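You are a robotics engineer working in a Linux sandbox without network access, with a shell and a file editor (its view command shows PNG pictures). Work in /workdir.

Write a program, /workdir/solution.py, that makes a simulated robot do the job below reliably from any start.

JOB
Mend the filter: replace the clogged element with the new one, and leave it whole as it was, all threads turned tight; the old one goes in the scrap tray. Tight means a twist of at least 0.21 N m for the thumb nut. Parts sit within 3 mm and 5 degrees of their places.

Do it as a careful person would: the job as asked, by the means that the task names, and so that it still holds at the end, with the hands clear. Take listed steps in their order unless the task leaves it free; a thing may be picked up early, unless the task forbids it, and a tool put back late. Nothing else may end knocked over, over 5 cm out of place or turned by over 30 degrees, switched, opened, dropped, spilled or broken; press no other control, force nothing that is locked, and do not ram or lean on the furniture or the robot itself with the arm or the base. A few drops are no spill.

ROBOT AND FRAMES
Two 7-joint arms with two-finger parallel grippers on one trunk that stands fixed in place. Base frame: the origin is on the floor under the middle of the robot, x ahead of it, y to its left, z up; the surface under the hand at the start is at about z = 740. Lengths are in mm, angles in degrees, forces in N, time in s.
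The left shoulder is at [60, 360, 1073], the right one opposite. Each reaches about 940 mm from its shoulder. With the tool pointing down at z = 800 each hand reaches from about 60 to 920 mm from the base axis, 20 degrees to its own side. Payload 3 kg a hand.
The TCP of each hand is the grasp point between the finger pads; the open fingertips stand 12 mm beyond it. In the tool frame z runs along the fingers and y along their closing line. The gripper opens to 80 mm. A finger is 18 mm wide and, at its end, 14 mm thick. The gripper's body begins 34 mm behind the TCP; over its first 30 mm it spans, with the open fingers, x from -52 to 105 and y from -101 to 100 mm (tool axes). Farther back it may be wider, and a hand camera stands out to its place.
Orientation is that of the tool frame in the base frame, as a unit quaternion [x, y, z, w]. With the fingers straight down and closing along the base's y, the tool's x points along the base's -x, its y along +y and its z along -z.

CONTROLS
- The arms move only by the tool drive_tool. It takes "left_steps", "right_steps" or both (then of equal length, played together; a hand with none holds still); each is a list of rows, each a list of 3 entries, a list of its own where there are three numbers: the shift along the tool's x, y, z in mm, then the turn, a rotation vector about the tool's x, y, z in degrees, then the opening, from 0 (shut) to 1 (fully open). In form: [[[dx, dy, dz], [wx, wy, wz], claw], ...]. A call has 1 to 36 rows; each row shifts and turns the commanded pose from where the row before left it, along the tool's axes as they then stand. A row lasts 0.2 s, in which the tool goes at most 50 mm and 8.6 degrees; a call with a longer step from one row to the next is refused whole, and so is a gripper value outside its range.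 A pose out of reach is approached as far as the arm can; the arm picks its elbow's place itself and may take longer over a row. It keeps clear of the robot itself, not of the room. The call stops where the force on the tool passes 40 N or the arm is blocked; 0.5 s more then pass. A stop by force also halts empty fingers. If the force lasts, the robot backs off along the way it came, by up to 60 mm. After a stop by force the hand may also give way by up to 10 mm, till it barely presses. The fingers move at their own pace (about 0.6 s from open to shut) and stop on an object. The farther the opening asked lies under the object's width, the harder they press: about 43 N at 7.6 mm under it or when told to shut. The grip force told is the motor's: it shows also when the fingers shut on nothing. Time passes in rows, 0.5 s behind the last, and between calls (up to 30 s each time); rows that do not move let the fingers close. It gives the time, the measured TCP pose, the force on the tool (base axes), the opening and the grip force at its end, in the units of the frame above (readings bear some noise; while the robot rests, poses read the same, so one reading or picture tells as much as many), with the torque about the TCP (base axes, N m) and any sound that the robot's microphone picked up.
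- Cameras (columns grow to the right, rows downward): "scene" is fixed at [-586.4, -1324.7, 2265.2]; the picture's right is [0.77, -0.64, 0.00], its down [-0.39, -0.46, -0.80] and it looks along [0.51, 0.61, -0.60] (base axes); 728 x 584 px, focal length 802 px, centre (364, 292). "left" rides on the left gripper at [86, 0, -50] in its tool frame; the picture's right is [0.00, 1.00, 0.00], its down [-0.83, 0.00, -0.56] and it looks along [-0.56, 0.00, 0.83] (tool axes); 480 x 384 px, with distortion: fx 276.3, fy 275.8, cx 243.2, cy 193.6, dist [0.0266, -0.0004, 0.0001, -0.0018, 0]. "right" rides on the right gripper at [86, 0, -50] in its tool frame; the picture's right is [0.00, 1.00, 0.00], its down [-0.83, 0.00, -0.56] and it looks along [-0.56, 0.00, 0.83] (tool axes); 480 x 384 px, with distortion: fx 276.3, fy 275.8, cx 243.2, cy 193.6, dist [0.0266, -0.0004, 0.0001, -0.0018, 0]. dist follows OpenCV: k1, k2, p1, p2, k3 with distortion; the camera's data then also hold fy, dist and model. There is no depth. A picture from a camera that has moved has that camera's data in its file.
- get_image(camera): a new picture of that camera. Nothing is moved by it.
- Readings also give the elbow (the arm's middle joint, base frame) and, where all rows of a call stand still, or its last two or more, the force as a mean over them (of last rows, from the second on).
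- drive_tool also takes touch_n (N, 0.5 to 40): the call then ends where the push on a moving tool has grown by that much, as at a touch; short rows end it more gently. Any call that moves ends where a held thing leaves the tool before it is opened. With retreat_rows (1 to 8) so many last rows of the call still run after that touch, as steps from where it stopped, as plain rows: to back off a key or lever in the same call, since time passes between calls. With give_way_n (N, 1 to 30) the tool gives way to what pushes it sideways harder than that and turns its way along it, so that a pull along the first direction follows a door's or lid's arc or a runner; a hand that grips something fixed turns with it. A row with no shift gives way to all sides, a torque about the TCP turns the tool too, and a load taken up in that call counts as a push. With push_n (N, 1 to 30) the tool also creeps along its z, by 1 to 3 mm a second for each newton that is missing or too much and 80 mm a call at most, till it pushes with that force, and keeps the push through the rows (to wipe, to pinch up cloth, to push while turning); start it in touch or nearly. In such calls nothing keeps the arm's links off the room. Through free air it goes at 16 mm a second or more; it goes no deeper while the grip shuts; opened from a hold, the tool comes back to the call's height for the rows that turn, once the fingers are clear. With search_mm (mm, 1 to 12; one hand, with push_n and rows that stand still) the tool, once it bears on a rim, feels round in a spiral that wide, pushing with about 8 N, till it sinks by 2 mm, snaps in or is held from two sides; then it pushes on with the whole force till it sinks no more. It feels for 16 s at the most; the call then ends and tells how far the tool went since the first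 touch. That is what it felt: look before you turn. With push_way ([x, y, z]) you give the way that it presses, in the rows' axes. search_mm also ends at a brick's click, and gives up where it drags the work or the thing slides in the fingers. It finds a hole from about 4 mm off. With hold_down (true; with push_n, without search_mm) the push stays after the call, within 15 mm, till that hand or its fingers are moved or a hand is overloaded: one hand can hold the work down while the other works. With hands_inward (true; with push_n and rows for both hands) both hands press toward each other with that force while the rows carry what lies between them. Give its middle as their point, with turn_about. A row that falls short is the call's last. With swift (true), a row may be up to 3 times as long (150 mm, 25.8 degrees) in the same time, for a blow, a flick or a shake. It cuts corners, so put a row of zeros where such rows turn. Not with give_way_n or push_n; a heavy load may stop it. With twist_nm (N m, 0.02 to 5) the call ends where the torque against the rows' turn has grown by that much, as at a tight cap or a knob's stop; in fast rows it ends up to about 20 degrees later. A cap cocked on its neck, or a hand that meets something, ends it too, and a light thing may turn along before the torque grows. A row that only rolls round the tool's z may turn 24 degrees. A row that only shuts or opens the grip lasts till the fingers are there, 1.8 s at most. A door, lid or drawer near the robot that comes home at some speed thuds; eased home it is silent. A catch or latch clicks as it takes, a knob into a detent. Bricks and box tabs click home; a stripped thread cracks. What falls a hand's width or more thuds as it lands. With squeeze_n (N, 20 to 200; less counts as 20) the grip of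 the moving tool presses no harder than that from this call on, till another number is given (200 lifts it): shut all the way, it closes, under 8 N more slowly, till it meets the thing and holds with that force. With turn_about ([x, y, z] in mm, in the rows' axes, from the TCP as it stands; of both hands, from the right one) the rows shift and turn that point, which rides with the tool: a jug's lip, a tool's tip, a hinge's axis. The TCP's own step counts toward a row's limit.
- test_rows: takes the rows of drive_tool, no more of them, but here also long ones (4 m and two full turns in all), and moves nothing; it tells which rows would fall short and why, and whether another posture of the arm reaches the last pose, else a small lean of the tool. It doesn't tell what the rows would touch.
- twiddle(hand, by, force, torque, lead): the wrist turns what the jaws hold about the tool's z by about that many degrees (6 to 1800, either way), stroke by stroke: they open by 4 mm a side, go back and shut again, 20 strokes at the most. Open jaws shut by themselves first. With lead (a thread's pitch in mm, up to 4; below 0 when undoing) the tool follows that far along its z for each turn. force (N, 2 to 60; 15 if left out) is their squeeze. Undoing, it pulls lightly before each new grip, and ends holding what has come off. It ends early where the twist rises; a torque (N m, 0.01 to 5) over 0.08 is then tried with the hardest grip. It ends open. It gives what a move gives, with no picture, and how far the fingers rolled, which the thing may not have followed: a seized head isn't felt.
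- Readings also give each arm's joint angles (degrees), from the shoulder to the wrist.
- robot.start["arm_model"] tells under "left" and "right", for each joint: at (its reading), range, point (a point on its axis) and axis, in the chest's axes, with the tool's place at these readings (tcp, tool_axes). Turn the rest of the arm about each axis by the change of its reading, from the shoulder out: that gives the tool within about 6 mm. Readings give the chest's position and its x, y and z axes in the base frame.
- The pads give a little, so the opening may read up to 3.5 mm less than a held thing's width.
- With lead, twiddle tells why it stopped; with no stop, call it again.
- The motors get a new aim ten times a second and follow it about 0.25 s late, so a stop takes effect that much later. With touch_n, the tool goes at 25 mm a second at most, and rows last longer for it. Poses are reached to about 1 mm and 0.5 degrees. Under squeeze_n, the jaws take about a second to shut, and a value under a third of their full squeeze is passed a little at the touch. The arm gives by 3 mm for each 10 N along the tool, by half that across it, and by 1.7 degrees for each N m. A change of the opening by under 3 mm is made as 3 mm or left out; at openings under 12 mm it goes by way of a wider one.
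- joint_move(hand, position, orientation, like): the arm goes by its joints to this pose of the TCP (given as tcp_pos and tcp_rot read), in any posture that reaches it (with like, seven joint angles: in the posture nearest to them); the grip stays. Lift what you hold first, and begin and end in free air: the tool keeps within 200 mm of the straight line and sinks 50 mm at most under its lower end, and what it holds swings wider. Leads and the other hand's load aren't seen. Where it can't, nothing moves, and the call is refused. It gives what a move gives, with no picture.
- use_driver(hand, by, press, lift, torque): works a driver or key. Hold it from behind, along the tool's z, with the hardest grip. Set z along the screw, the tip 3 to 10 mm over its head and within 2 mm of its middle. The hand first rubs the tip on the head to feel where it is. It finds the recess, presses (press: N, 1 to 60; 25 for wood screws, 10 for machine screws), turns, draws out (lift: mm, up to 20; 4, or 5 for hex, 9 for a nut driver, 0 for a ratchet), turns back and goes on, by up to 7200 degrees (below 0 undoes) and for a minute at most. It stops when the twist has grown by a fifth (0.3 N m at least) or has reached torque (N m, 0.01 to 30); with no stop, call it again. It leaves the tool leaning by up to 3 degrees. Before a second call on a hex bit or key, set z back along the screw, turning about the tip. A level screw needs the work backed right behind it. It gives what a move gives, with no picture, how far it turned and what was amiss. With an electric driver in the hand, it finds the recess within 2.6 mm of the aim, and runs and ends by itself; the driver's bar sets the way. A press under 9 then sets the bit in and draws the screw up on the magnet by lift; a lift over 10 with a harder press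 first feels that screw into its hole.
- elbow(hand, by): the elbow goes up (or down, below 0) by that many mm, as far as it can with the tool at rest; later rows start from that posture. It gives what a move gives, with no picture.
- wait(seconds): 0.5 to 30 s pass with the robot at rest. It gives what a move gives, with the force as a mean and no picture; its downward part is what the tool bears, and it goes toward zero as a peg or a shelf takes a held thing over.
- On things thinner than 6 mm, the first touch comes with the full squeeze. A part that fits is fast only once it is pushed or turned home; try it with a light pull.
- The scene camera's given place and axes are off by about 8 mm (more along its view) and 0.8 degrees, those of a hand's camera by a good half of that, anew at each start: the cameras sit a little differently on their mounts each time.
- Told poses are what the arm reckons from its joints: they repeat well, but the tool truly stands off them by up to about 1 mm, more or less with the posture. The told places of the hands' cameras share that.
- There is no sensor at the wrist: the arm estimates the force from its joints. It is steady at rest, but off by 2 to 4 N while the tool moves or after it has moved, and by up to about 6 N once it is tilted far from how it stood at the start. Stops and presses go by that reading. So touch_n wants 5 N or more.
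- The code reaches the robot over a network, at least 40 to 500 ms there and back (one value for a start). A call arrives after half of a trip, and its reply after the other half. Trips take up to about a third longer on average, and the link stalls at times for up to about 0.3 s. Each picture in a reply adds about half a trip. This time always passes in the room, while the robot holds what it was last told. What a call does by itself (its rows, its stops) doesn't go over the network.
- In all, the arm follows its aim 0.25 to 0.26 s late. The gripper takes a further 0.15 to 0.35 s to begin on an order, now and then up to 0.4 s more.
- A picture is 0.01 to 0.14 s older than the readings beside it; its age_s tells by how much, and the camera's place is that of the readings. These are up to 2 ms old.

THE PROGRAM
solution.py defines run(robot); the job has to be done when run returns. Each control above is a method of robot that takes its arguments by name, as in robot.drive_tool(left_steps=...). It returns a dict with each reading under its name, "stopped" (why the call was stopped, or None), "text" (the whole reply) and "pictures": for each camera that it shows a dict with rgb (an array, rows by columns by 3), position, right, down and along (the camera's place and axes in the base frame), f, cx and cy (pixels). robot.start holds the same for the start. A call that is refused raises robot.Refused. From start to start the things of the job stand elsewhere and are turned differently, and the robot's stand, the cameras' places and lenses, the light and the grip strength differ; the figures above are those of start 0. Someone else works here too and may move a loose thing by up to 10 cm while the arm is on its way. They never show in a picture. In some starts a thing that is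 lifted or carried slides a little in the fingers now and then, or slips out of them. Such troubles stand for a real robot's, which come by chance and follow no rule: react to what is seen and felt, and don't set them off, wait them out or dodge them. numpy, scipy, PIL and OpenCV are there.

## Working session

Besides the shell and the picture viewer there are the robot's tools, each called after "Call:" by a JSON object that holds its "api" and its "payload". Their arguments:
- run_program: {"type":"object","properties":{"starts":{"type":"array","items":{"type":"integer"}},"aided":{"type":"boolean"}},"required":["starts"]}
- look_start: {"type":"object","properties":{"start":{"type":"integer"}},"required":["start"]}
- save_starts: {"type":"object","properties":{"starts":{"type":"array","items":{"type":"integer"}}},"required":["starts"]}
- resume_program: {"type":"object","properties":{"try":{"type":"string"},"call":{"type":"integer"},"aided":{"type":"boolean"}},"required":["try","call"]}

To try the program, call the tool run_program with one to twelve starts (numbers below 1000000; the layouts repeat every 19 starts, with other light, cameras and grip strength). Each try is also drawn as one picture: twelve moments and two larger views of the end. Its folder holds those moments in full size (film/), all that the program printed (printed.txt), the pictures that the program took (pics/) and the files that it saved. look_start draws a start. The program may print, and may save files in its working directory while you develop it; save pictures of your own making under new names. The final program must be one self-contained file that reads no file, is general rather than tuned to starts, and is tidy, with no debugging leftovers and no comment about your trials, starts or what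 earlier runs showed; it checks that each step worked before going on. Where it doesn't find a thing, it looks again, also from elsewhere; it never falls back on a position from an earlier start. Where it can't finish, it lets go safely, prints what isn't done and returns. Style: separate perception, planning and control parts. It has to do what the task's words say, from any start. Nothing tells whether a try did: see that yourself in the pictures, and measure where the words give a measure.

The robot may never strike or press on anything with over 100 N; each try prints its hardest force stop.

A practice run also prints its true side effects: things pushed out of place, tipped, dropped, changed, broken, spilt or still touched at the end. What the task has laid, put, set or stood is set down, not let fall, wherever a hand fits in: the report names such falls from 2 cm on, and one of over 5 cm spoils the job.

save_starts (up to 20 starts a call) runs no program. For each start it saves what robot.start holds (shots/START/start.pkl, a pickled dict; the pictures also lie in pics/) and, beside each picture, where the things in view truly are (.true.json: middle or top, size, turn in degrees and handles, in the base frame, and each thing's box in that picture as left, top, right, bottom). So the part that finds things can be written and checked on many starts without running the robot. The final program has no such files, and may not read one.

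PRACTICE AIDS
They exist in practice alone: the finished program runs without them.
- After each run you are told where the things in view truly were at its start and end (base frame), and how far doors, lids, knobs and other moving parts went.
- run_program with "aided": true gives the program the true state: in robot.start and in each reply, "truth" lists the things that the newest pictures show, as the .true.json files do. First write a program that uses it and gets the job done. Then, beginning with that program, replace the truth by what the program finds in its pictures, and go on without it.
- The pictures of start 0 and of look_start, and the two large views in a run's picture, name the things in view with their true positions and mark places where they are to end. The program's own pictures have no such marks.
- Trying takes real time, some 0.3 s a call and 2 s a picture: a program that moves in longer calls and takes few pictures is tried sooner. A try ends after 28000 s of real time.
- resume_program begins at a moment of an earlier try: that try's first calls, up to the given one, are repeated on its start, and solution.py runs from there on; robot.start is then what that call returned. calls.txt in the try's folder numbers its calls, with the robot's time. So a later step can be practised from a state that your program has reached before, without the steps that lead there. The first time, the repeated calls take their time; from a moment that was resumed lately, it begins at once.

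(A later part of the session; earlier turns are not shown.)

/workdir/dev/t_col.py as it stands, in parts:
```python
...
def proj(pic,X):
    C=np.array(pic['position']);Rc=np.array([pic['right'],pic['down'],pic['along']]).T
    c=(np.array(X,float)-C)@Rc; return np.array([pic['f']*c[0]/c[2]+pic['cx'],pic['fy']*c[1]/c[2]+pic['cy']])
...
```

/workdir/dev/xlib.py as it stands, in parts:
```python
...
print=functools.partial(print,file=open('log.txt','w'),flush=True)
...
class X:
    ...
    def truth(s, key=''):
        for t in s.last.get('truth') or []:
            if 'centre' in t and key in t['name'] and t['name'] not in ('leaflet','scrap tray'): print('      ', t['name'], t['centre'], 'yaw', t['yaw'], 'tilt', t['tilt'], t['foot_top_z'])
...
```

View /workdir/pics/m1.png

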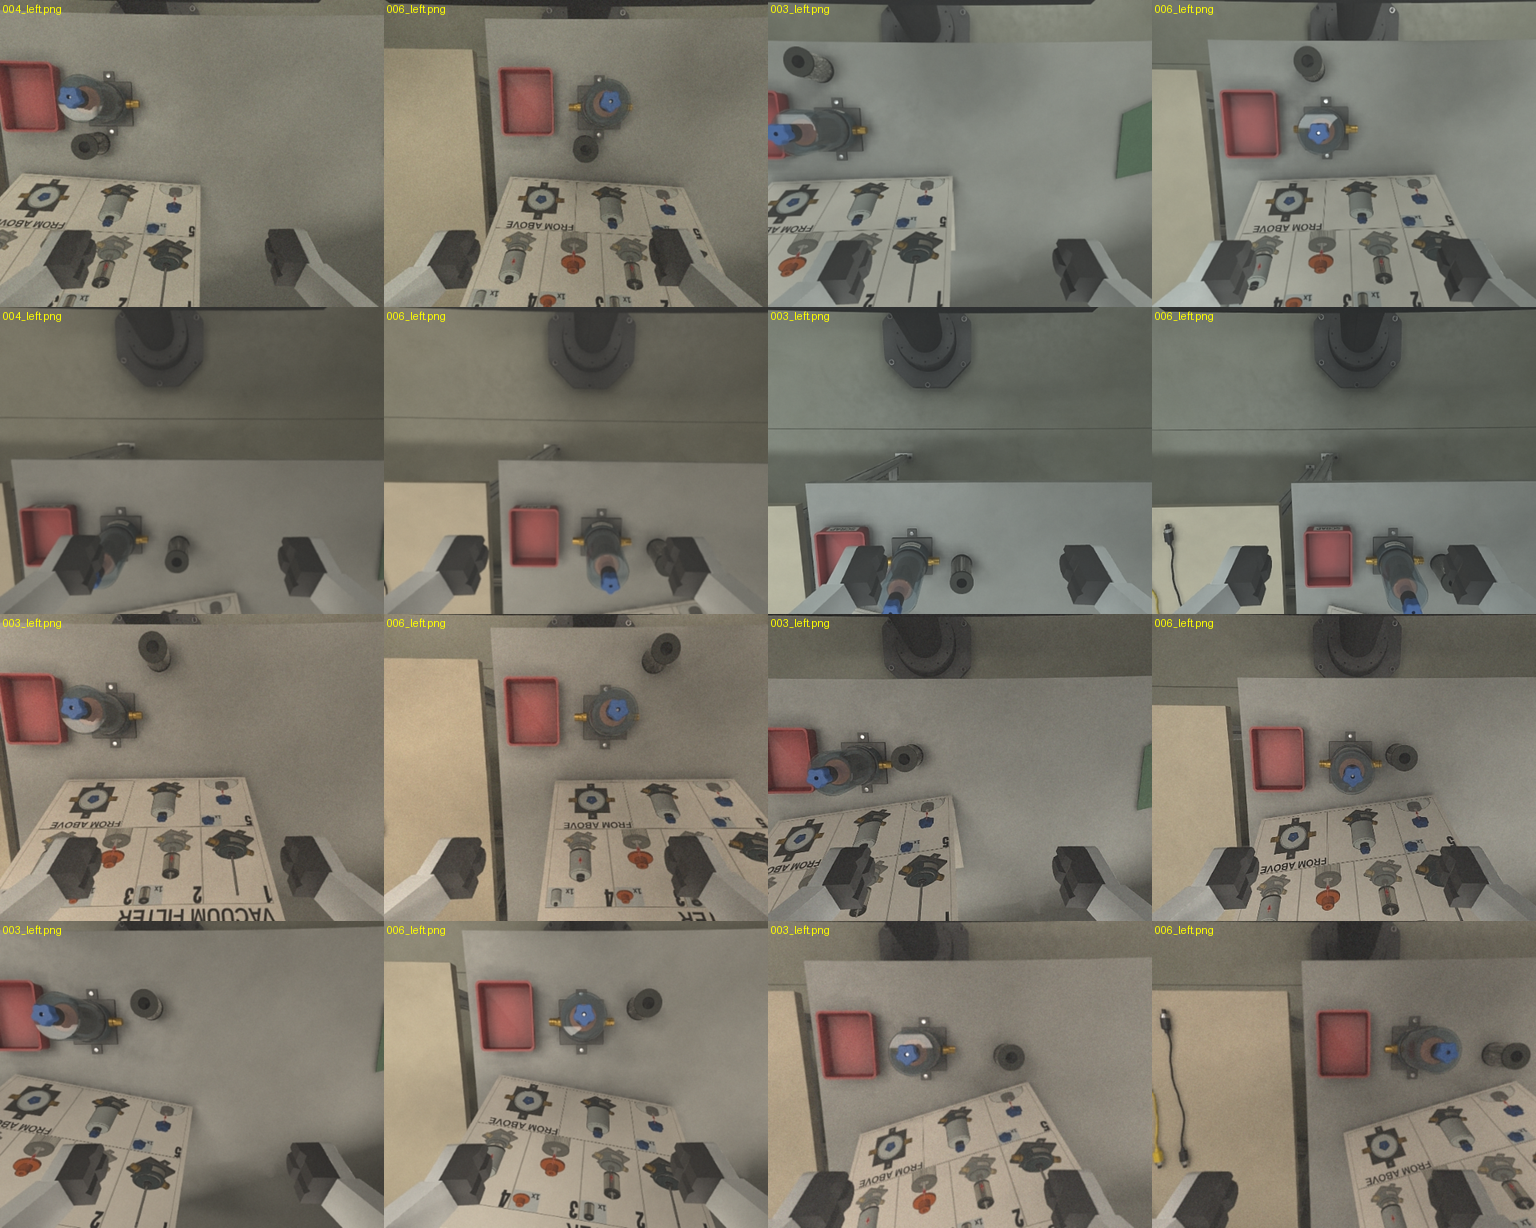

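```bash
cd /workdir; grep -n "twiddle" dev/x[1-8].py | cut -c1-200; mkdir -p src; cat > src/a_base.py <<'E'
"""Replace the clogged element of a vacuum filter with one arm and its hand camera.

Lengths are in mm, angles in degrees, places in the base frame. The parts of this file:
things (shapes), perception (outline fits), planning (reach and clearance), control (moves)
and the job itself.
"""
from dataclasses import dataclass, field

import cv2
import numpy as np
from scipy.optimize import least_squares
from scipy.spatial.transform import Rotation

UP = np.array([0.0, 0.0, 1.0])


def turn(axis, degrees):
    return Rotation.from_rotvec(np.radians(degrees) * np.eye(3)["xyz".index(axis)]).as_matrix()


def unit(v):
    return v / np.maximum(np.linalg.norm(v, axis=-1, keepdims=True), 1e-9)


def gap_xy(a, b):
    return float(np.hypot(a[0] - b[0], a[1] - b[1]))


@dataclass
class Pose:
    """The frame of a thing (origin in the middle of its foot, z along its axis) or of the tool."""
    at: np.ndarray
    axes: np.ndarray = field(default_factory=lambda: np.eye(3))
    score: float = 0.0

    def __matmul__(self, other):
        return Pose(self.place(other.at), self.axes @ other.axes, other.score)

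    def inverse(self):
        return Pose(-self.axes.T @ self.at, self.axes.T)

    def place(self, points):
        return np.asarray(points, float) @ self.axes.T + self.at

    @property
    def lean(self):
        return float(np.degrees(np.arccos(np.clip(self.axes[2, 2], -1, 1))))


# ----------------------------------------------------------------------------- things

@dataclass
class Piece:
    """A convex prism of one tint, or (hollow) the mouths of a bore."""
    ring: np.ndarray
    low: float
    high: float
    tint: str
    hollow: bool = False


def circle(radius, count=32):
    angles = np.arange(count) * 2 * np.pi / count
    return radius * np.c_[np.cos(angles), np.sin(angles)]


def rectangle(width, depth, count=12):
    corners = np.array([[1, -1], [1, 1], [-1, 1], [-1, -1], [1, -1]]) * [width / 2, depth / 2]
    share = (np.arange(count)[:, None] + 0.5) / count
    return np.vstack([a + (b - a) * share for a, b in zip(corners, corners[1:])])


@dataclass(eq=False)
class Thing:
    name: str
    pieces: list
    rests: tuple = ((0, 0),)    # how it can rest on a top: lean of its axis, height of its origin
    seat: float = 0.0           # height of its foot over the bench in the whole filter
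    grip: float = 0.0           # height of the TCP over its foot
    width: float = 0.0          # what the jaws close on
    tilt: float = 0.0           # tilt of the hand that keeps the palm off the rod

    @property
    def height(self):
        return max(piece.high for piece in self.pieces)

    @property
    def radius(self):
        return max(np.linalg.norm(piece.ring, axis=1).max() for piece in self.pieces)


def element(name):
    return Thing(name, [Piece(circle(27), 0, 70, "dark"), Piece(circle(12, 16), 0, 70, "light", True)],
                 rests=((0, 0), (90, 27)), seat=47, grip=58, width=53, tilt=45)


NUT_HOLE = Piece(circle(3.2, 16), 0, 16, "blue", True)
NUT = Thing("thumb nut", [Piece(circle(15), 0, 16, "blue"), NUT_HOLE],
            rests=((0, 0), (90, 14.5)), seat=160, grip=15, width=30)
COVER = Thing("cover", [Piece(circle(15), 103, 120, "dark"), Piece(circle(38.5), 0, 103, "clear"),
                        Piece(circle(3.3, 16), 103, 120, "light", True)],
              rests=((0, 0), (91, 40.5)), seat=40, grip=117, width=30)
RETAINER = Thing("retainer", [Piece(circle(23), 0, 4, "orange"), Piece(circle(10.5, 16), 4, 21, "orange"),
                              Piece(circle(3.3, 16), 0, 21, "orange", True)],
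                 rests=((0, 0), (126, 21), (180, 21)), seat=117, grip=22, width=21)
OLD, NEW = element("clogged element"), element("new element")
TRAY = Thing("scrap tray", [Piece(rectangle(140, 110), 0, 35, "red")])
LEAFLET = Thing("leaflet", [Piece(rectangle(297, 420, 24), 0, 1, "cream")], rests=((-63, 132),))
ROD_TIP = 170.0
TRAY_FLOOR = 4.0


E
cat > src/b_see.py <<'E'
# ------------------------------------------------------------------------- perception

class View:
    """A picture of the hand camera, with the camera's place and maps of each tint."""

    def __init__(self, picture, tool, opening, mount):
        self.picture, self.tool, self.opening = picture, tool, opening
        self.told = Pose(np.array(picture["position"], float),
                         np.array([picture["right"], picture["down"], picture["along"]], float).T)
        self.white = np.median(picture["rgb"].reshape(-1, 3), axis=0) + 1.0
        self.remount(mount)

    def remount(self, mount, white=None):
        self.camera = self.told @ mount
        self.white = self.white if white is None else white
        self.maps = {}

    def project(self, points):
        local = (points - self.camera.at) @ self.camera.axes
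        depth = np.where(local[..., 2] > 5, local[..., 2], np.nan)
        x, y = local[..., 0] / depth, local[..., 1] / depth
        pic = self.picture
        k1, k2, p1, p2, k3 = pic.get("dist", (0,) * 5)
        r2 = x * x + y * y
        gain = np.where(r2 < 4, 1 + r2 * (k1 + r2 * (k2 + r2 * k3)), np.nan)
        u = x * gain + 2 * p1 * x * y + p2 * (r2 + 2 * x * x)
        v = y * gain + 2 * p2 * x * y + p1 * (r2 + 2 * y * y)
        return np.stack([pic["f"] * u + pic["cx"], pic.get("fy", pic["f"]) * v + pic["cy"]], axis=-1)

    def fingers(self):
        mask = np.zeros(self.picture["rgb"].shape[:2], np.uint8)
        half = self.opening / 2
        for side in (-1, 1):
            corners = [[x, side * (half + y), z] for x in (-11, 11)
                       for y, z in ((-1, 14), (17, 14), (-1, -20), (32, -20))]
            outline = np.nan_to_num(self.project(self.tool.place(corners))).astype(np.int32)
            cv2.fillConvexPoly(mask, cv2.convexHull(outline), 1)
        return mask > 0

    def tint(self, name, blur):
        """How much each pixel has of a tint, in steps of a clear edge; NaN on the fingers."""
        if (name, blur) not in self.maps:
            rgb = cv2.GaussianBlur(self.picture["rgb"].astype(np.float32) + 1, (0, 0), blur) / self.white
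            r, g, b = np.moveaxis(rgb, 2, 0)
            values = {
                "blue": lambda: np.maximum(b - r, 0) / 0.2,
                "orange": lambda: np.maximum(np.minimum(r - 1.5 * g + 0.5 * b, 2 * (g - b)), 0) / 0.12,
                "red": lambda: np.maximum(r - g, 0) / 0.15,
                "dark": lambda: -np.log(rgb.max(axis=2)) / 0.3,
                "light": lambda: np.log(rgb.max(axis=2)) / 0.2,
                "clear": lambda: np.clip(np.log(b / r), -0.05, 0.2) / 0.06,
                "cream": lambda: np.clip(np.log(r / b), -0.02, 0.12) / 0.03,
            }[name]()
            self.maps[name, blur] = np.where(self.fingers(), np.nan, values).astype(np.float32)
        return self.maps[name, blur]

    def sample(self, name, pixels, blur=0.7):
        flat = np.nan_to_num(pixels, nan=-9).astype(np.float32).reshape(-1, 2)
        rows = np.resize(flat, (len(flat) // 1024 + 1, 1024, 2))
        values = cv2.remap(self.tint(name, blur), rows, None, cv2.INTER_LINEAR, borderValue=np.nan)
        return values.ravel()[:len(flat)].reshape(pixels.shape[:-1])


def outline(piece, at, axes, view):
    """Points on a piece's outline for many poses: places, outward normals and weights."""
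    eye = np.einsum("hji,hj->hi", axes, view.camera.at - at)[:, None]
    count, ring = len(at), piece.ring
    along = unit(np.roll(ring, -1, axis=0) - np.roll(ring, 1, axis=0))
    facing = ((eye[..., :2] - ring) * np.c_[along[:, 1], -along[:, 0]]).sum(axis=-1) > 0
    points, tangents, shown = [], [], []
    for z, face in ((piece.high, eye[..., 2] > piece.high), (piece.low, eye[..., 2] < piece.low)):
        points.append(np.broadcast_to(np.c_[ring, np.full(len(ring), z)], (count, len(ring), 3)))
        tangents.append(np.c_[along, np.zeros(len(ring))])
        shown.append(np.broadcast_to(face, facing.shape) if piece.hollow else facing != face)
    if not piece.hollow:
        heights = np.arange(piece.low + 3, piece.high, 6.0)
        for shift in (-1, 1):
            flank = ring[np.argmax(facing & ~np.roll(facing, shift, axis=1), axis=1)]
            points.append(np.c_[flank, np.zeros(count)][:, None] + heights[:, None] * UP)
            tangents.append(np.tile(UP, (len(heights), 1)))
            shown.append(np.repeat(facing.any(axis=1)[:, None], len(heights), axis=1))
    points = np.concatenate(points, axis=1)
    normals = np.cross(np.vstack(tangents), unit(points - eye))
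    weights = np.concatenate(shown, axis=1) * np.linalg.norm(normals, axis=-1)
    inner = points * UP if piece.hollow else UP * (piece.low + piece.high) / 2
    outward = np.sign((normals * (points - inner)).sum(axis=-1, keepdims=True))
    normals = unit(normals) * (-outward if piece.hollow else outward)
    into_base = axes.transpose(0, 2, 1)
    return points @ into_base + at[:, None], normals @ into_base, weights


def contrast(view, piece, points, normals, offsets, span):
    """The fall of the piece's tint across its outline, at each offset along the normals."""
    pixels = view.project(points)
    per_mm = view.project(points + normals) - pixels
    half = np.maximum(span, 1.2 / np.maximum(np.linalg.norm(per_mm, axis=-1), 1e-6))[..., None]
    inner, outer = (view.sample(piece.tint, pixels[..., None, :] + per_mm[..., None, :] * shift[..., None],
                                1.5 if span > 2.5 else 0.7) for shift in (offsets - half, offsets + half))
    return inner - outer


def agreement(pieces, at, axes, views, span):
    """For many poses, how well the outlines lie on edges of their tint: 1 at best."""
    found, seen, whole = np.zeros((3, len(at)))
    for view in views:
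        for piece in pieces:
            points, normals, weights = outline(piece, at, axes, view)
            fall = contrast(view, piece, points, normals, np.zeros(1), span)[..., 0]
            found += (weights * np.tanh(np.nan_to_num(fall))).sum(axis=1)
            seen += (weights * np.isfinite(fall)).sum(axis=1)
            whole += weights.sum(axis=1) / len(views)
    return found / np.maximum(seen, 0.5 * whole + 1e-6)


def refine(pieces, pose, views, slack, reaches, frame=np.eye(3), pivot=0.0):
    """Draw a pose onto the nearest edges. slack: how far it may shift and turn in the frame's axes."""
    into_frame = np.kron(np.eye(2), frame.T)
    stiffness = into_frame.T @ np.diag(1 / np.r_[slack[:3], np.radians(slack[3:])] ** 2) @ into_frame
    moved = np.zeros(6)
    for reach in reaches:
        centre, offsets = pose.place(UP * pivot), np.linspace(-reach, reach, 17)
        rows, misses, trusts = [], [], []
        for view in views:
            for piece in pieces:
                points, normals, weights = (a[0] for a in outline(piece, pose.at[None], pose.axes[None], view))
                fall = contrast(view, piece, points, normals, offsets, reach / 4)
                fall = np.where(np.isfinite(fall).all(axis=1, keepdims=True), fall, 0)
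                peak = np.maximum(fall.max(axis=1), 1e-6)
                top = np.maximum(fall - 0.7 * peak[:, None], 0) + 1e-12
                rows.append(np.c_[normals, np.cross(points - centre, normals)])
                misses.append(top @ offsets / top.sum(axis=1))
                trusts.append(weights * np.tanh(peak) ** 2)
        rows, misses, trusts = np.vstack(rows), np.concatenate(misses), np.concatenate(trusts)
        step = np.zeros(6)
        for _ in range(4):
            weighted = rows.T * trusts / (1 + ((misses - rows @ step) / (reach / 3)) ** 2)
            step = np.linalg.solve(weighted @ rows + stiffness, weighted @ misses - stiffness @ moved)
        moved += step
        spin = Rotation.from_rotvec(step[3:]).as_matrix()
        pose = Pose(centre + step[:3] + spin @ (pose.at - centre), spin @ pose.axes)
    pose.score = float(agreement(pieces, pose.at[None], pose.axes[None], views, reaches[-1] / 2)[0])
    return pose


def best_few(thing, at, axes, views, span, count=3):
    """The best of many trial poses, none close to a better one."""
    scores = np.concatenate([agreement(thing.pieces, at[i:i + 1000], axes[i:i + 1000], views, span)
                             for i in range(0, len(at), 1000)] + [[]])
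    chosen = []
    while len(chosen) < count and len(scores) and scores.max() > 0.1:
        i = int(scores.argmax())
        chosen.append(Pose(at[i], axes[i], scores[i]))
        scores[np.linalg.norm(at - at[i], axis=1) < 3 * span] = -1
    return chosen


def grid(centre, half, step):
    ranges = [c + step * np.arange(-(h // step), h // step + 1) for c, h in zip(centre, half)]
    return np.stack(np.meshgrid(*ranges), axis=-1).reshape(-1, len(centre))


def tinted(thing, at, axes, views):
    """Which trial poses have the thing's own tint at its middle, in half of the views that show it."""
    piece = thing.pieces[0]
    middles = at + axes[:, :, 2] * (piece.low + piece.high) / 2
    values = np.array([view.sample(piece.tint, view.project(middles), 2.5) for view in views])
    return (values > 0.5).sum(axis=0) >= np.maximum(np.isfinite(values).sum(axis=0) / 2, 1)


def resting_poses(thing, views, centre, half, rests=None, step=5.0):
    """Fits of a thing that rests on the level of centre, within half of it; best first."""
    spots, fits = grid(centre, (*half, 0), step), []
    for lean, height in rests or thing.rests:
        round_about = lean % 180 == 0 and thing is not TRAY
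        turns = np.array([turn("z", yaw) @ turn("y", lean) for yaw in ([0] if round_about else range(0, 360, 12))])
        axes = np.repeat(turns, len(spots), axis=0)
        middle = (thing.pieces[0].low + thing.pieces[0].high) / 2
        at = np.tile(spots, (len(turns), 1)) + UP * height - axes[:, :, 2] * middle * [1, 1, 0]
        keep = tinted(thing, at, axes, views)
        slack = (30, 30, 0.1, 0.1, 0.1, 20) if lean % 180 == 0 else (30, 30, 0.3, 1, 1, 20)
        fits += [refine(thing.pieces, trial, views, slack, (1.5 * step, step, 3, 2, 1.5), pivot=middle)
                 for trial in best_few(thing, at[keep], axes[keep], views, 0.8 * step)]
    return sorted(fits, key=lambda fit: -fit.score)


E
cat > dev/t_see.py <<'E'
import pickle,sys,time
exec(open('src/a_base.py').read()+open('src/b_see.py').read())
np.set_printoptions(precision=1,suppress=True,linewidth=170)
def views(path,mount=Pose(np.zeros(3))):
    out=[]
    for d in pickle.load(open(path,'rb')):
        if 'left' not in d['pictures'] : continue
        v=View(d['pictures']['left'],Pose(np.array(d['left_tcp_pos']),Rotation.from_quat(d['left_tcp_rot']).as_matrix()),d['left_opening'],mount)
        v.truth={t['name']:t for t in d.get('truth') or [] if 'centre' in t}; out.append(v)
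    return out
def draw(v,fits,sc=2):
    im=cv2.resize(v.picture['rgb'],None,fx=sc,fy=sc,interpolation=cv2.INTER_CUBIC); im=np.clip(im*1.5,0,255).astype(np.uint8)
    m=cv2.resize(v.fingers().astype(np.uint8),None,fx=sc,fy=sc); cv2.drawContours(im,cv2.findContours(m,cv2.RETR_LIST,cv2.CHAIN_APPROX_NONE)[0],-1,(255,0,255),1)
    for th,p in fits:
        for pc in th.pieces:
            P,N,W=outline(pc,p.at[None],p.axes[None],v); uv=v.project(P[0][W[0]>0])
            for u in uv:
                if np.isfinite(u).all(): cv2.circle(im,tuple(np.round(((u+.5)*sc-.5)*8).astype(int)),8,(0,255,0),-1,cv2.LINE_AA,3)
    return im
def sheet(ims,cols,path):
    while len(ims)%cols: ims.append(ims[0]*0)
    cv2.imwrite(path,np.vstack([np.hstack(ims[i:i+cols]) for i in range(0,len(ims),cols)])[...,::-1])
def calib(vs,X0):
    obs=[]
    for v in vs:
        f=resting_poses(NUT,[v],X0,(25,25),rests=((0,0),),step=3)
        if not f: print('none'); continue
        p=refine(NUT.pieces,f[0],[v],(5,5,5,.1,.1,1),(3,2)); h=refine([NUT_HOLE],p,[v],(3,3,.1,.1,.1,1),(2.5,1.5,1.2))
        print('   %.2f %.2f %.2f'%(f[0].score,p.score,h.score),end='')
        if h.score>0.4: obs.append((v,v.camera.axes.T@unit(h.place(UP*16)-v.camera.at)))
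    def res(x):
        m=Pose(x[3:6],Rotation.from_rotvec(np.radians(x[6:])).as_matrix())
        return np.r_[np.concatenate([np.cross((v.told@m).inverse().place(x[:3]),r) for v,r in obs])/0.25,x[3:6]/4,x[6:]/0.5]
    r=least_squares(res,np.r_[X0+UP*16,np.zeros(6)],loss='soft_l1')
    print('\n',len(obs),np.round(r.x[:3]-X0-UP*16,2).tolist(),r.x[3:],'rms',(r.fun[:-6].std()*.25).round(2))
    return Pose(r.x[3:6],Rotation.from_rotvec(np.radians(r.x[6:])).as_matrix())
if __name__=='__main__':
  M={}
  for s in (0,4,5,8,12,16,17,18):
    vs=views(f'runs/010_start{s}/shots.pkl'); F=[v.truth['thumb nut']['centre'] for v in vs if 'thumb nut' in v.truth][0]; X0=np.array([F[0],F[1],910.])
    w=np.median(vs[0].sample.__self__.picture['rgb'][150:280,330:].reshape(-1,3),0) if s not in (8,12) else np.median(vs[0].picture['rgb'][230:280,300:].reshape(-1,3),0)
    for v in vs: v.remount(Pose(np.zeros(3)),w)
    t=time.time(); m=calib(vs[3:],X0) if len(vs)>3 else None; print(s,time.time()-t); M[s]=(m and (m.at,m.axes),w)
  pickle.dump(M,open('dev/mounts.pkl','wb'))
E
python dev/t_see.py
```

```text
dev/x1.py:13:    x.last = robot.twiddle(hand='left', by=-1800, force=30, lead=-1.0); x.show('tw'); x.extra(); x.pic(); x.pic('scene')
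dev/x2.py:7:        x.last = robot.twiddle(hand='left', by=-1800, force=30, lead=-1.25); x.show('tw'); x.extra(); x.pic(); x.truth()
   0.74 0.78 0.91   0.71 0.80 0.88   0.71 0.79 0.89   0.61 0.71 0.72   0.61 0.70 0.83   0.62 0.71 0.84   0.60 0.70 0.77   0.62 0.71 0.79   0.63 0.71 0.80
 9 [-0.14, 0.82, 0.57] [ 5.2 -1.8 -2.4 -0.   0.7 -0. ] rms 0.05
0 0.3150210380554199
   0.68 0.72 0.87   0.58 0.68 0.83   0.63 0.76 0.86   0.43 0.62 0.70   0.42 0.58 0.73   0.64 0.75 0.86   0.48 0.64 0.77   0.44 0.62 0.78   0.53 0.64 0.72
 9 [0.71, 0.28, -0.08] [ 5.2 -4.9  9.7  0.4  0.4  0.2] rms 0.13
4 0.2963402271270752
   0.69 0.73 0.84   0.61 0.70 0.75   0.67 0.78 0.85   0.57 0.70 0.71   0.57 0.65 0.84   0.56 0.65 0.77   0.53 0.65 0.67   0.53 0.65 0.69   0.62 0.72 0.81
 9 [0.04, -0.66, 0.28] [-0.8 -3.4  3.6  0.3  0.4  0.1] rms 0.07
5 0.30263805389404297
   0.72 0.76 0.90   0.62 0.70 0.80   0.75 0.82 0.90   0.63 0.73 0.81   0.71 0.80 0.85   0.68 0.77 0.87   0.65 0.74 0.89
 7 [0.61, 0.44, 1.05] [ 0.8 -0.2 -0.5  0.3  0.3 -0.4] rms 0.07
8 0.22001147270202637
   0.74 0.77 0.92   0.65 0.73 0.86   0.73 0.81 0.90   0.63 0.74 0.81   0.66 0.75 0.84   0.68 0.77 0.91   0.68 0.77 0.92
 7 [0.18, 0.73, 0.82] [-5.1 -5.  -1.   0.2  0.1  0.2] rms 0.06
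12 0.2281351089477539
   0.75 0.79 0.93   0.68 0.77 0.87   0.76 0.84 0.94   0.65 0.74 0.81   0.65 0.74 0.87   0.68 0.77 0.91   0.65 0.76 0.87   0.68 0.76 0.89   0.63 0.73 0.82
 9 [0.34, -0.45, 0.14] [ 1.3  2.4  3.1 -0.1  0.2  0.2] rms 0.09
16 0.2998538017272949
   0.69 0.73 0.93   0.64 0.71 0.89   0.68 0.76 0.89   0.61 0.71 0.82   0.60 0.69 0.81   0.64 0.73 0.88   0.58 0.69 0.79   0.61 0.71 0.79   0.63 0.72 0.85
 9 [-0.11, 0.93, 0.42] [-0.4 -1.5  2.8 -0.   0.1  0.2] rms 0.08
17 0.294567346572876
   0.69 0.74 0.91   0.62 0.71 0.86   0.72 0.80 0.92   0.63 0.73 0.82   0.66 0.75 0.86   0.68 0.78 0.92   0.62 0.71 0.82   0.66 0.76 0.84   0.60 0.70 0.81
 9 [-0.26, -1.16, 0.54] [-1.7  2.9  2.7 -0.2  0.4  0.6] rms 0.2
18 0.31373023986816406
```

```bash
cd /workdir; cat > dev/t_see2.py <<'E'
exec(open('dev/t_see.py').read().split("if __name__")[0])
M=pickle.load(open('dev/mounts.pkl','rb')); m=Pose(*M[4][0]); w=M[4][1]
names={'thumb nut':NUT,'filter cover':COVER,'element retainer':RETAINER,'new element':NEW,'clogged element':OLD}
ims=[]
for r in (6,7,8):
    vs=views(f'runs/00{r}_start4/shots.pkl')
    for i,v in enumerate(vs):
        v.remount(m,w); fits=[]; s=''
        for n,th in names.items():
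            t=v.truth.get(n)
            if not t: continue
            foot=np.array([*t['centre'][:2],t['foot_top_z'][0]])
            if abs(foot[2]-750)>1 or (gap_xy(foot,v.tool.at)<20 and v.tool.at[2]-750<th.grip+20): continue
            t0=time.time(); f=resting_poses(th,[v],foot+[7,-4,0],(120,120))
            if f:
                fits.append((th,f[0])); o=[g.score for g in f[1:] if gap_xy(g.at,f[0].at)>5 or abs(g.lean-f[0].lean)>20]
                s+=' | %s %s l%.0f %.2f/%.2f %.1fs'%(n[-7:],(f[0].at-foot)[:2],f[0].lean,f[0].score,max(o+[0]),time.time()-t0)
        print(r,i,s); ims.append(draw(v,fits)[::2,::2] if 0 else draw(v,fits))
pickle.dump(ims,open('/tmp/ims.pkl','wb'))
E
python dev/t_see2.py
```

```text
6 0  | element [-108.7  -53.1] l0 0.10/0.07 0.2s
6 1  | element [-130.9  -61.4] l90 0.13/0.13 0.1s
6 2  | umb nut [0.1 0.4] l0 0.54/0.30 0.1s | element [-60.5 -34.8] l90 0.13/0.12 0.1s
6 3  | umb nut [-0.2  1. ] l0 0.73/0.44 0.1s | element [-1.1  0.6] l0 0.74/0.45 0.3s
6 4  | umb nut [0.8 0.2] l0 0.59/0.37 0.1s | element [0.2 0.7] l0 0.79/0.42 0.6s
6 5  | umb nut [-0.4 -0.3] l0 0.65/0.40 0.1s | element [-28.8   3.1] l90 0.20/0.19 0.4s
6 6  | umb nut [-0.3  0.4] l0 0.66/0.41 0.1s | element [ 27.2 -39.7] l90 0.21/0.20 0.3s
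6 7  | umb nut [-0.4  0.5] l0 0.63/0.46 0.1s | element [-0.6  0.9] l0 0.56/0.44 0.4s
6 8  | umb nut [-1.2  0.8] l0 0.69/0.41 0.1s | element [-1.4  0.5] l0 0.78/0.36 0.7s
6 9  | umb nut [0.1 3.7] l0 0.70/0.45 0.1s | element [-0.3  3.7] l0 0.48/0.28 0.9s
6 10  | element [1.  2.3] l0 0.57/0.27 0.9s
6 11  | element [0.1 3. ] l0 0.57/0.34 0.9s
6 12  | umb nut [0.8 2. ] l0 0.63/0.50 0.1s | r cover [-0.  -0.5] l0 0.55/0.19 0.9s | element [0.1 1.9] l0 0.60/0.30 0.6s
6 13  | umb nut [0.1 1.6] l0 0.71/0.47 0.1s | r cover [-0.1 -0.7] l0 0.61/0.23 0.5s | element [0.1 1.4] l0 0.72/0.36 0.4s
6 14  | umb nut [-0.   0.1] l0 0.63/0.31 0.1s | r cover [50.4 35.5] l91 0.27/0.23 0.3s | element [-0.4  0.2] l0 0.72/0.34 0.4s
6 15  | umb nut [-0.1  0.4] l0 0.60/0.32 0.1s | r cover [ 99.8 -27.5] l91 0.21/0.19 0.2s | element [-0.4  0.8] l0 0.64/0.38 0.5s
6 16  | umb nut [-0.5  1.1] l0 0.63/0.37 0.1s | r cover [151.7 -88.7] l91 0.24/0.22 0.1s | element [-0.3  1.3] l0 0.51/0.35 0.2s
6 17  | umb nut [0.  0.6] l0 0.62/0.40 0.1s | r cover [ -5.  -47.6] l91 0.15/0.12 0.1s | element [-30.6   6.3] l90 0.24/0.23 0.4s
6 18  | umb nut [14.5  1.3] l90 0.29/0.29 0.0s | r cover [ 144.  -229.6] l91 0.05/0.03 0.1s | element [82.8 19.5] l90 0.32/0.30 0.2s
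7 0  | umb nut [13.3  3.5] l90 0.18/0.18 0.1s | r cover [182.  -25.3] l91 0.15/0.13 0.1s | element [105.2 -45.9] l90 0.30/0.29 0.6s
7 1  | umb nut [-0.4  0.5] l0 0.58/0.34 0.1s | r cover [36.6  2.7] l91 0.20/0.19 0.3s | element [-0.9  0.8] l0 0.75/0.41 0.7s
7 2  | umb nut [-17.4   6.7] l90 0.26/0.24 0.1s
7 3  | umb nut [-1.1  0.5] l0 0.59/0.37 0.1s | r cover [ -95.3 -170.7] l91 0.16/0.15 0.2s | etainer [-0.1  0.5] l0 0.65/0.28 0.1s | element [-0.8 -0.6] l0 0.50/0.36 0.2s
7 4  | etainer [  4.  -21.9] l126 0.01/0.00 0.0s | element [-13.5 -94.7] l90 0.06/0.05 0.1s
7 5 
7 6  | etainer [ -3.9 -22.1] l126 0.21/0.00 0.0s
7 7  | etainer [ 0.2 -0.5] l0 0.51/0.46 0.1s
7 8  | etainer [ 0. -1.] l0 0.74/0.42 0.1s
7 9  | etainer [  4.4 -18.4] l126 0.15/0.11 0.0s | element [  -0.4 -130.8] l90 0.20/0.12 0.2s
7 10 
7 11 
7 12 
8 0 
8 1 
8 2  | etainer [ 17.5 -16.7] l126 0.13/0.00 0.0s | element [ 118.8 -132.8] l0 0.19/0.18 0.4s
8 3  | element [ -49.7 -122. ] l0 0.18/0.16 0.3s
8 4  | umb nut [ 2.4 -4.3] l0 0.59/0.45 0.1s | r cover [ 139.7 -224.2] l91 0.17/0.14 0.1s | etainer [ 1.1 -3.1] l0 0.39/0.34 0.1s | element [55.7 11.5] l90 0.26/0.22 0.6s
```

```bash
cd /workdir; cat > /tmp/v.py <<'E'
exec(open('dev/t_see.py').read().split("if __name__")[0])
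ims=pickle.load(open('/tmp/ims.pkl','rb'))
sheet([ims[i] for i in (12,13,22,3)],2,'pics/m1.png')
E
python /tmp/v.py
```

```text
(no output)
```

View /workdir/pics/m1.png

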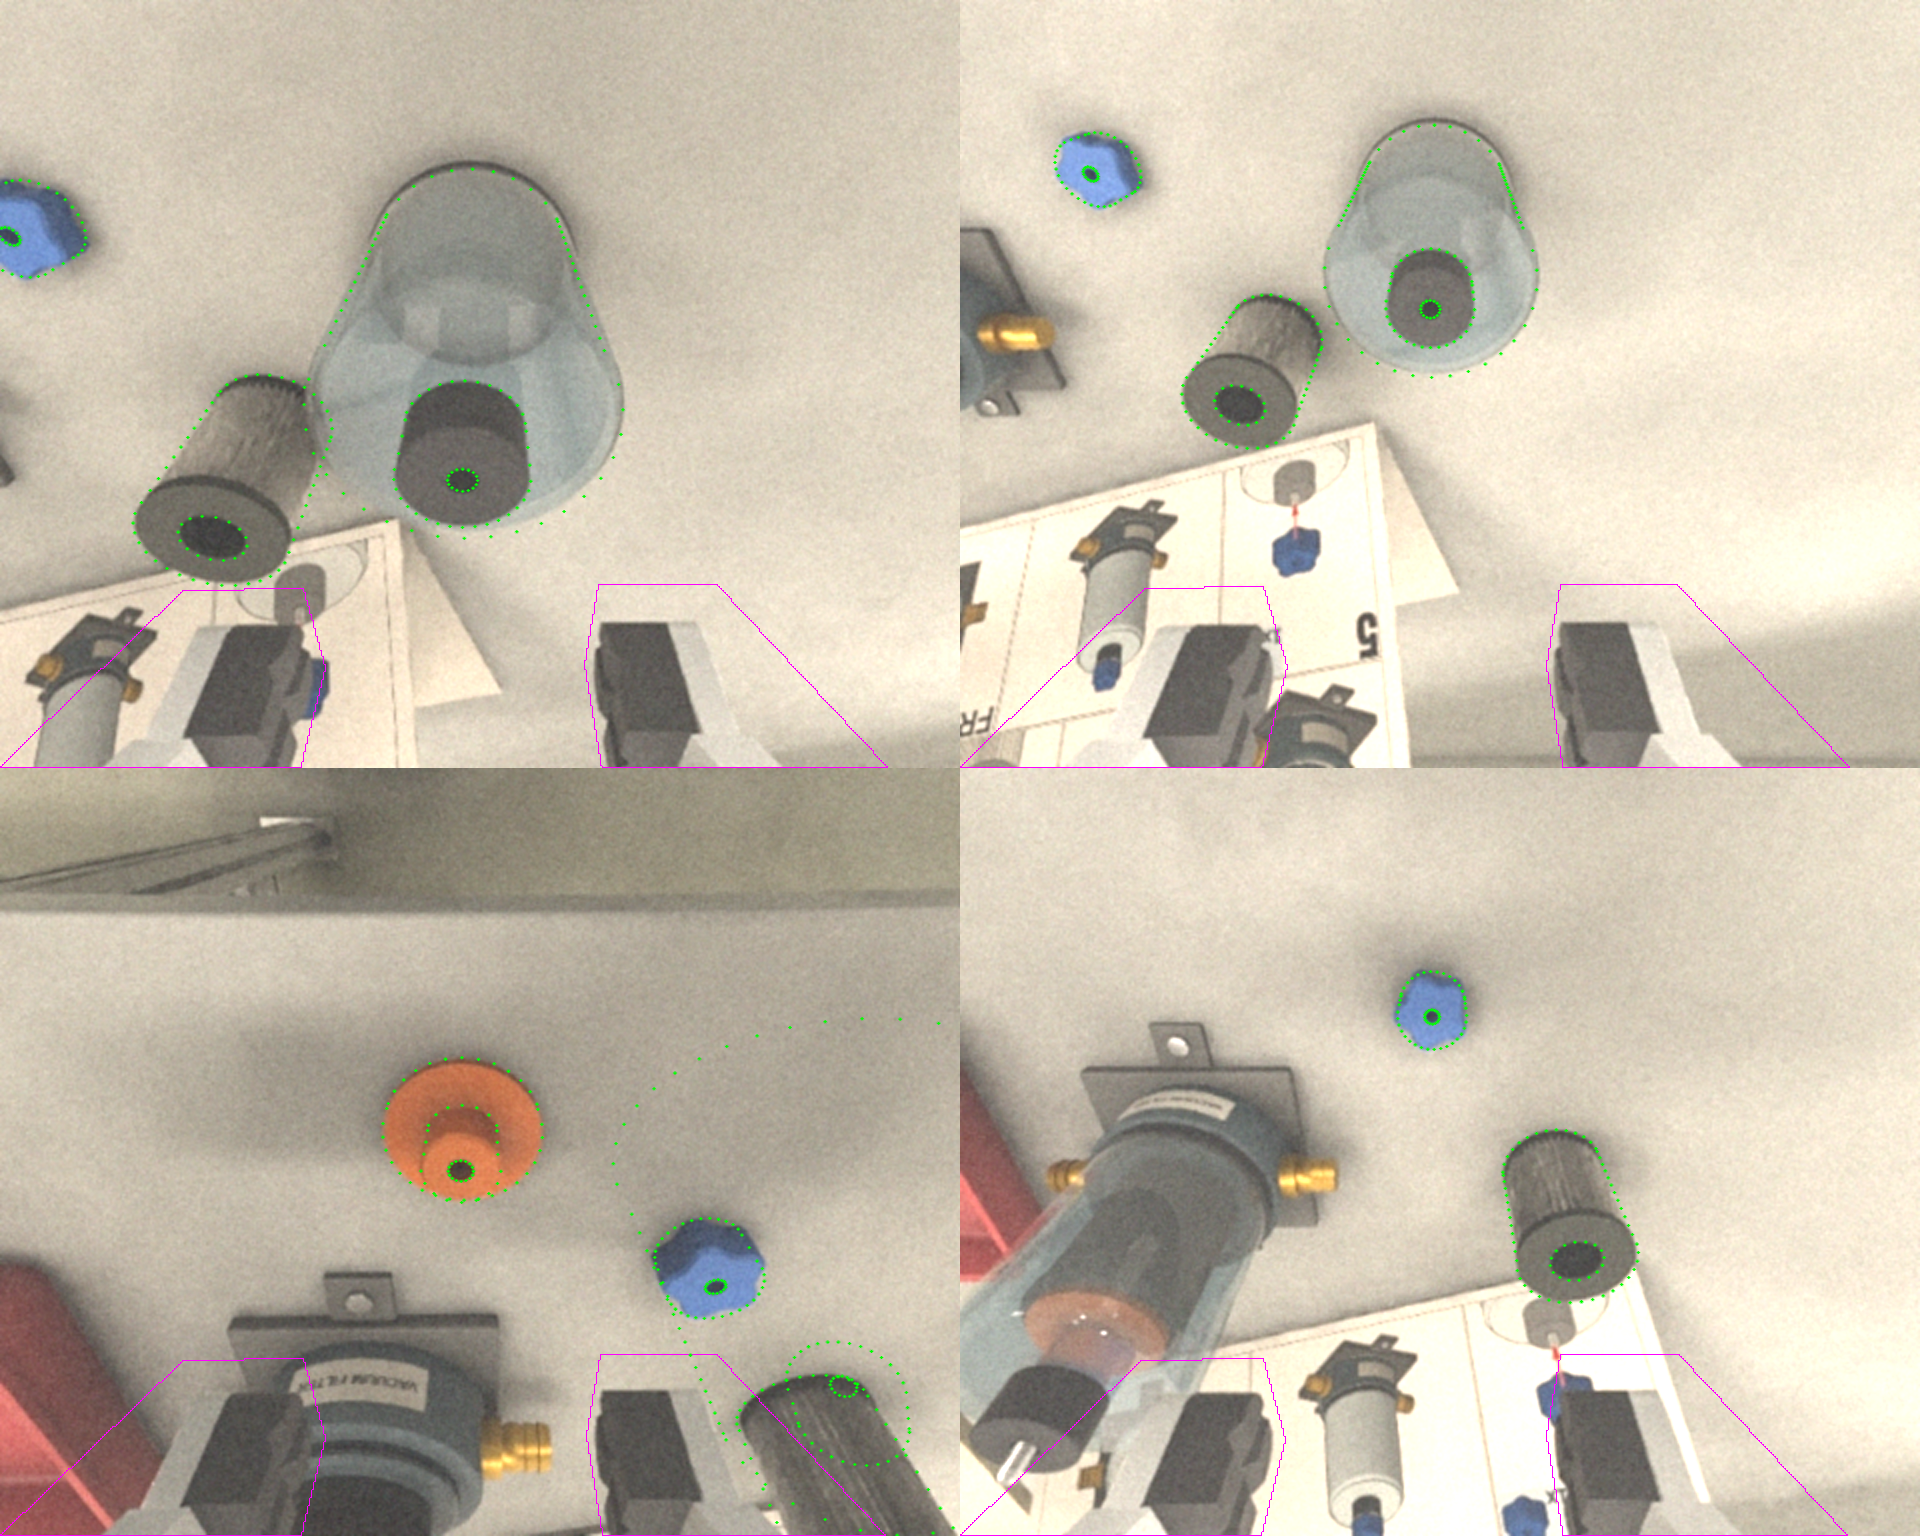

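```bash
cd /workdir; cat > dev/t_see3.py <<'E'
exec(open('dev/t_see.py').read().split("if __name__")[0])
M=pickle.load(open('dev/mounts.pkl','rb')); m=Pose(*M[4][0]); w=M[4][1]
V={(r,i):v for r in (5,6,7,8) for i,v in enumerate(views(f'runs/00{r}_start4/shots.pkl'))}
for v in V.values(): v.remount(m,w)
def foot(v,n): t=v.truth[n]; return np.array([*t['centre'][:2],t['foot_top_z'][0]])
def scan(name,make,x0,keys):
    x=np.array(x0,float)
    def ev(x):
        P=make(*x); return np.mean([refine(P,Pose(foot(V[k],name)),[V[k]],(5,5,.5,.1,.1,1),(3,2,1.5,1.2)).score for k in keys])
    b=ev(x)
    for st in (1,.5,.25):
        for it in range(4):
            for j in range(len(x)):
                for d in (-st,st):
                    y=x.copy(); y[j]+=d; e=ev(y)
                    if e>b: b,x=e,y
    print(name,x.round(2).tolist(),b)
scan('filter cover',lambda r,z,R,Z,h,z0:[Piece(circle(r),z,120,'dark'),Piece(circle(R),z0,Z,'clear'),Piece(circle(h,16),103,120,'light',True)],(15,103,39,101,3.3,3),[(6,12),(6,13),(6,9),(6,10),(6,11),(6,8)])
scan('element retainer',lambda R,z,r,h:[Piece(circle(R),0,z,'orange'),Piece(circle(r,16),z,21,'orange'),Piece(circle(h,16),0,21,'orange',True)],(23,4,10.5,3.3),[(7,3),(7,8),(7,1),(7,2),(6,14),(6,15)])
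scan('new element',lambda R,h:[Piece(circle(R),0,70,'dark'),Piece(circle(h,16),0,70,'light',True)],(27,12),[(6,3),(6,4),(6,8),(6,13),(6,14),(7,1)])
scan('thumb nut',lambda R,h:[Piece(circle(R),0,16,'blue'),Piece(circle(h,16),0,16,'blue',True)],(15,3.2),[(6,3),(6,2),(6,1),(6,13),(6,14),(7,3)])
for k,v in V.items():
    if v.opening<56:
        for n,th in {'thumb nut':NUT,'filter cover':COVER,'element retainer':RETAINER,'clogged element':OLD}.items():
            if n in v.truth and gap_xy(foot(v,n),v.tool.at)<6 and abs(v.opening-th.width)<3 and abs(v.tool.at[2]-foot(v,n)[2]-th.grip)<8:
                p=refine(th.pieces,Pose(foot(v,n)+[2,0,-3]),[v],(8,1,8,.3,4,.3),(6,4,3,2,1.5,1.2),v.tool.axes,th.grip)
                print(k,n,p.at-foot(v,n),'lean %.1f'%p.lean,v.truth[n]['tilt'],'%.2f'%p.score,'in tool',v.tool.inverse().place(p.place(UP*th.grip)))
E
sed -i 's/for x in (-11, 11)/for x in (-10, 10)/; s/((-1, 14), (17, 14), (-1, -20), (32, -20))/((-1, 12), (15, 12), (-1, -20), (26, -20))/' src/b_see.py; python dev/t_see3.py
```

```text
filter cover [14.75, 103.0, 39.0, 98.25, 3.3, -2.75] 0.5767086822403492
element retainer [22.25, 6.5, 9.0, 3.3] 0.5912793540119884
new element [26.75, 11.5] 0.7676011370977299
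thumb nut [14.0, 2.95] 0.5978844050905084
(5, 1) thumb nut [ 1.3  1.2 -1.3] lean 0.4 1 0.47 in tool [ 0.4 -1.2  2.8]
(5, 2) thumb nut [ 0.9  2.3 -0.5] lean 0.4 1 0.44 in tool [-1.  -1.7  2.9]
(5, 3) thumb nut [ 3.5  0.1 -2.1] lean 0.6 1 0.40 in tool [-2.5  0.2  3.4]
(6, 0) thumb nut [ 2.9  0.  -1. ] lean 0.2 1 0.30 in tool [-1.8  0.   3.6]
(6, 1) thumb nut [ 2.8  0.  -1.9] lean 0.4 1 0.31 in tool [-2.4  0.1  3.7]
(6, 6) filter cover [-6.7  0.2 -2.5] lean 4.9 0 0.35 in tool [-2.5  0.3  1.7]
(6, 7) filter cover [ 0.1 -0.1 -0.2] lean 0.4 0 0.43 in tool [ 0.   0.1 -0.9]
(6, 8) filter cover [-0.3  0.9  0.4] lean 0.2 0 0.47 in tool [ 0.9  0.1 -1.4]
(6, 9) filter cover [-0.3  0.6  0.9] lean 0.3 0 0.49 in tool [ 1.   0.6 -1.9]
(6, 10) filter cover [-0.9 -0.1  1. ] lean 0.0 1 0.52 in tool [ 1.4  0.3 -2.1]
(6, 11) filter cover [-1.  -0.1  1. ] lean 0.4 0 0.44 in tool [ 0.9 -0.1 -1.8]
(7, 0) element retainer [ 2.1  0.  -1.4] lean 0.1 0 0.35 in tool [-2.6 -0.2  1.1]
(7, 1) element retainer [ 1.4  0.  -1.4] lean 0.0 0 0.58 in tool [-2.1 -0.2  0.8]
(7, 2) element retainer [ 2.1  0.1 -1.7] lean 0.3 0 0.43 in tool [-2.8 -0.3  1.4]
(7, 7) clogged element [ 1.3 -0.1 -2.9] lean 0.9 0 0.54 in tool [-1.5 -1.5  2.3]
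(7, 8) clogged element [ 1.2 -0.6 -3.3] lean 1.0 0 0.51 in tool [-1.9 -1.5  2.8]
(7, 9) clogged element [1.6 0.1 1.6] lean 1.2 0 0.45 in tool [ 1.  -1.1 -0.8]
(7, 10) clogged element [ 1.4 -0.7 -1. ] lean 1.6 0 0.40 in tool [-0.1 -1.5  0.6]
(7, 11) clogged element [ 1.3 -0.2 -1.1] lean 1.2 0 0.45 in tool [ 0.  -1.3  0.6]
(7, 12) clogged element [ 1.3 -0.2 -2.6] lean 0.8 0 0.67 in tool [-1.3 -1.3  2.1]
```

```bash
cd /workdir; python - <<'E'
s=open('src/a_base.py').read()
s=s.replace('Piece(circle(27), 0, 70, "dark"), Piece(circle(12, 16)','Piece(circle(26.8), 0, 70, "dark"), Piece(circle(11.5, 16)')
s=s.replace('circle(3.2, 16), 0, 16','circle(3, 16), 0, 16').replace('Piece(circle(15), 0, 16, "blue")','Piece(circle(14.4), 0, 16, "blue")')
s=s.replace('Piece(circle(15), 103, 120, "dark"), Piece(circle(38.5), 0, 103, "clear")','Piece(circle(14.8), 103, 120, "dark"), Piece(circle(39), 0, 98, "clear")')
s=s.replace('Piece(circle(23), 0, 4, "orange"), Piece(circle(10.5, 16), 4, 21, "orange")','Piece(circle(22.4), 0, 5, "orange"), Piece(circle(10, 16), 10, 21, "orange")')
s=s.replace('rectangle(297, 420, 24)','rectangle(297, 420, 16)')
s=s.replace('''    rests: tuple = ((0, 0),)    # how it can rest on a top: lean of its axis, height of its origin
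''','''    rests: tuple = ((0, 0),)    # how it can rest on a top: lean of its axis, height of its origin
    yaws: range = range(0, 360, 12)
''')
s=s.replace('0, 35, "red")])','0, 35, "red")], yaws=range(0, 180, 10))').replace('rests=((-63, 132),))','rests=((-63, 132),),\n                yaws=range(-48, 49, 6))')
open('src/a_base.py','w').write(s)
s=open('src/b_see.py').read()
s=s.replace('([0] if round_about else range(0, 360, 12))','([0] if round_about else thing.yaws)')
s=s.replace('(1.5 * step, step, 3, 2, 1.5)','np.geomspace(1.5 * step, 0.3 * step, 5)')
open('src/b_see.py','w').write(s)
E
cat > dev/t_see4.py <<'E'
exec(open('dev/t_see.py').read().split("if __name__")[0])
M=pickle.load(open('dev/mounts.pkl','rb')); ims=[]
for s in (0,4,5,8,12,16,17,18):
    vs=views(f'runs/010_start{s}/shots.pkl'); T={k:t for v in vs for k,t in v.truth.items()}
    for v in vs: v.remount(Pose(*M[s][0]),M[s][1])
    F=np.array([*T['thumb nut']['centre'][:2],750.]); use=vs[:4]; out=''
    t0=time.time(); tr=resting_poses(TRAY,use,F,(300,300),step=10); t1=time.time(); lf=resting_poses(LEAFLET,use,F+[280,0,0],(220,300),step=16); t2=time.time(); el=resting_poses(NEW,use,F,(300,400),rests=((0,0),)); t3=time.time()
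    yaw=lambda p:np.degrees(np.arctan2(p.axes[1,1],p.axes[0,1]))-180
    L=T['leaflet']; Lc=np.array(L['centre'])-29.5*turn('z',L['yaw']+90)[:,0]
    print(s,'tray',tr[0].at-[*T['scrap tray']['centre'][:2],750],'%.0f'%yaw(tr[0]),[round(f.score,2) for f in tr],'leaf',lf[0].at-Lc,'%.1f'%(yaw(lf[0])-L['yaw']),[round(f.score,2) for f in lf],'el',el[0].at-[*T['new element']['centre'][:2],750],[round(f.score,2) for f in el],'t %.1f %.1f %.1f'%(t1-t0,t2-t1,t3-t2))
    ims.append(draw(vs[1],[(TRAY,tr[0]),(LEAFLET,lf[0]),(NEW,el[0])],1))
sheet(ims,4,'pics/m1.png')
E
python dev/t_see4.py
```

```text
0 tray [ 2.  -1.3  0. ] -90 [0.65, 0.37, 0.29] leaf [ 2.2  2.6 -0.9] -0.0 [0.49, 0.4, 0.39] el [-0.   0.8 -0. ] [0.63, 0.25, 0.1] t 0.4 0.9 0.5
4 tray [0.1 0.5 0. ] -90 [0.51, 0.24, 0.23] leaf [ 3.3  1.  -1. ] 0.7 [0.64, 0.38, 0.33] el [-1.6  0.8  0. ] [0.71, 0.7, 0.18] t 0.4 0.8 0.7
5 tray [ 2.3 -3.5  0. ] -90 [0.56, 0.29, 0.27] leaf [ 4.3  0.9 -0.9] -0.5 [0.73, 0.47, 0.4] el [-0.1 -1.2 -0. ] [0.76, 0.32, 0.17] t 0.4 0.9 0.7
8 tray [3.5 0.3 0. ] -90 [0.63, 0.63, 0.25] leaf [ 5.2  3.  -0.9] -0.3 [0.73, 0.56, 0.49] el [ 1.2  1.8 -0. ] [0.79, 0.79, 0.26] t 0.6 0.7 0.5
12 tray [ 3.4 -1.8  0. ] -90 [0.59, 0.28, 0.21] leaf [ 5.  -2.5 -0.8] 0.2 [0.69, 0.57, 0.39] el [0.7 0.3 0. ] [0.85, 0.29, 0.17] t 0.5 0.7 0.7
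16 tray [ 2.1 -1.5  0. ] -90 [0.68, 0.37, 0.3] leaf [ 3.6 -0.5 -1. ] 0.9 [0.65, 0.4, 0.35] el [ 0.3 -0.3 -0. ] [0.75, 0.21, 0.18] t 0.5 1.0 0.5
17 tray [ 2.4 -2.   0. ] -90 [0.59, 0.29, 0.22] leaf [ 2.7  2.  -1. ] -0.1 [0.6, 0.46, 0.42] el [-0.2 -0.1 -0. ] [0.84, 0.34, 0.21] t 0.6 0.9 0.8
18 tray [-0.3 -1.4  0. ] -90 [0.6, 0.4, 0.24] leaf [ 3.1  0.5 -1. ] -0.9 [0.55, 0.46, 0.38] el [-1.6  1.2 -0. ] [0.7, 0.23, 0.22] t 0.4 1.0 0.6
```

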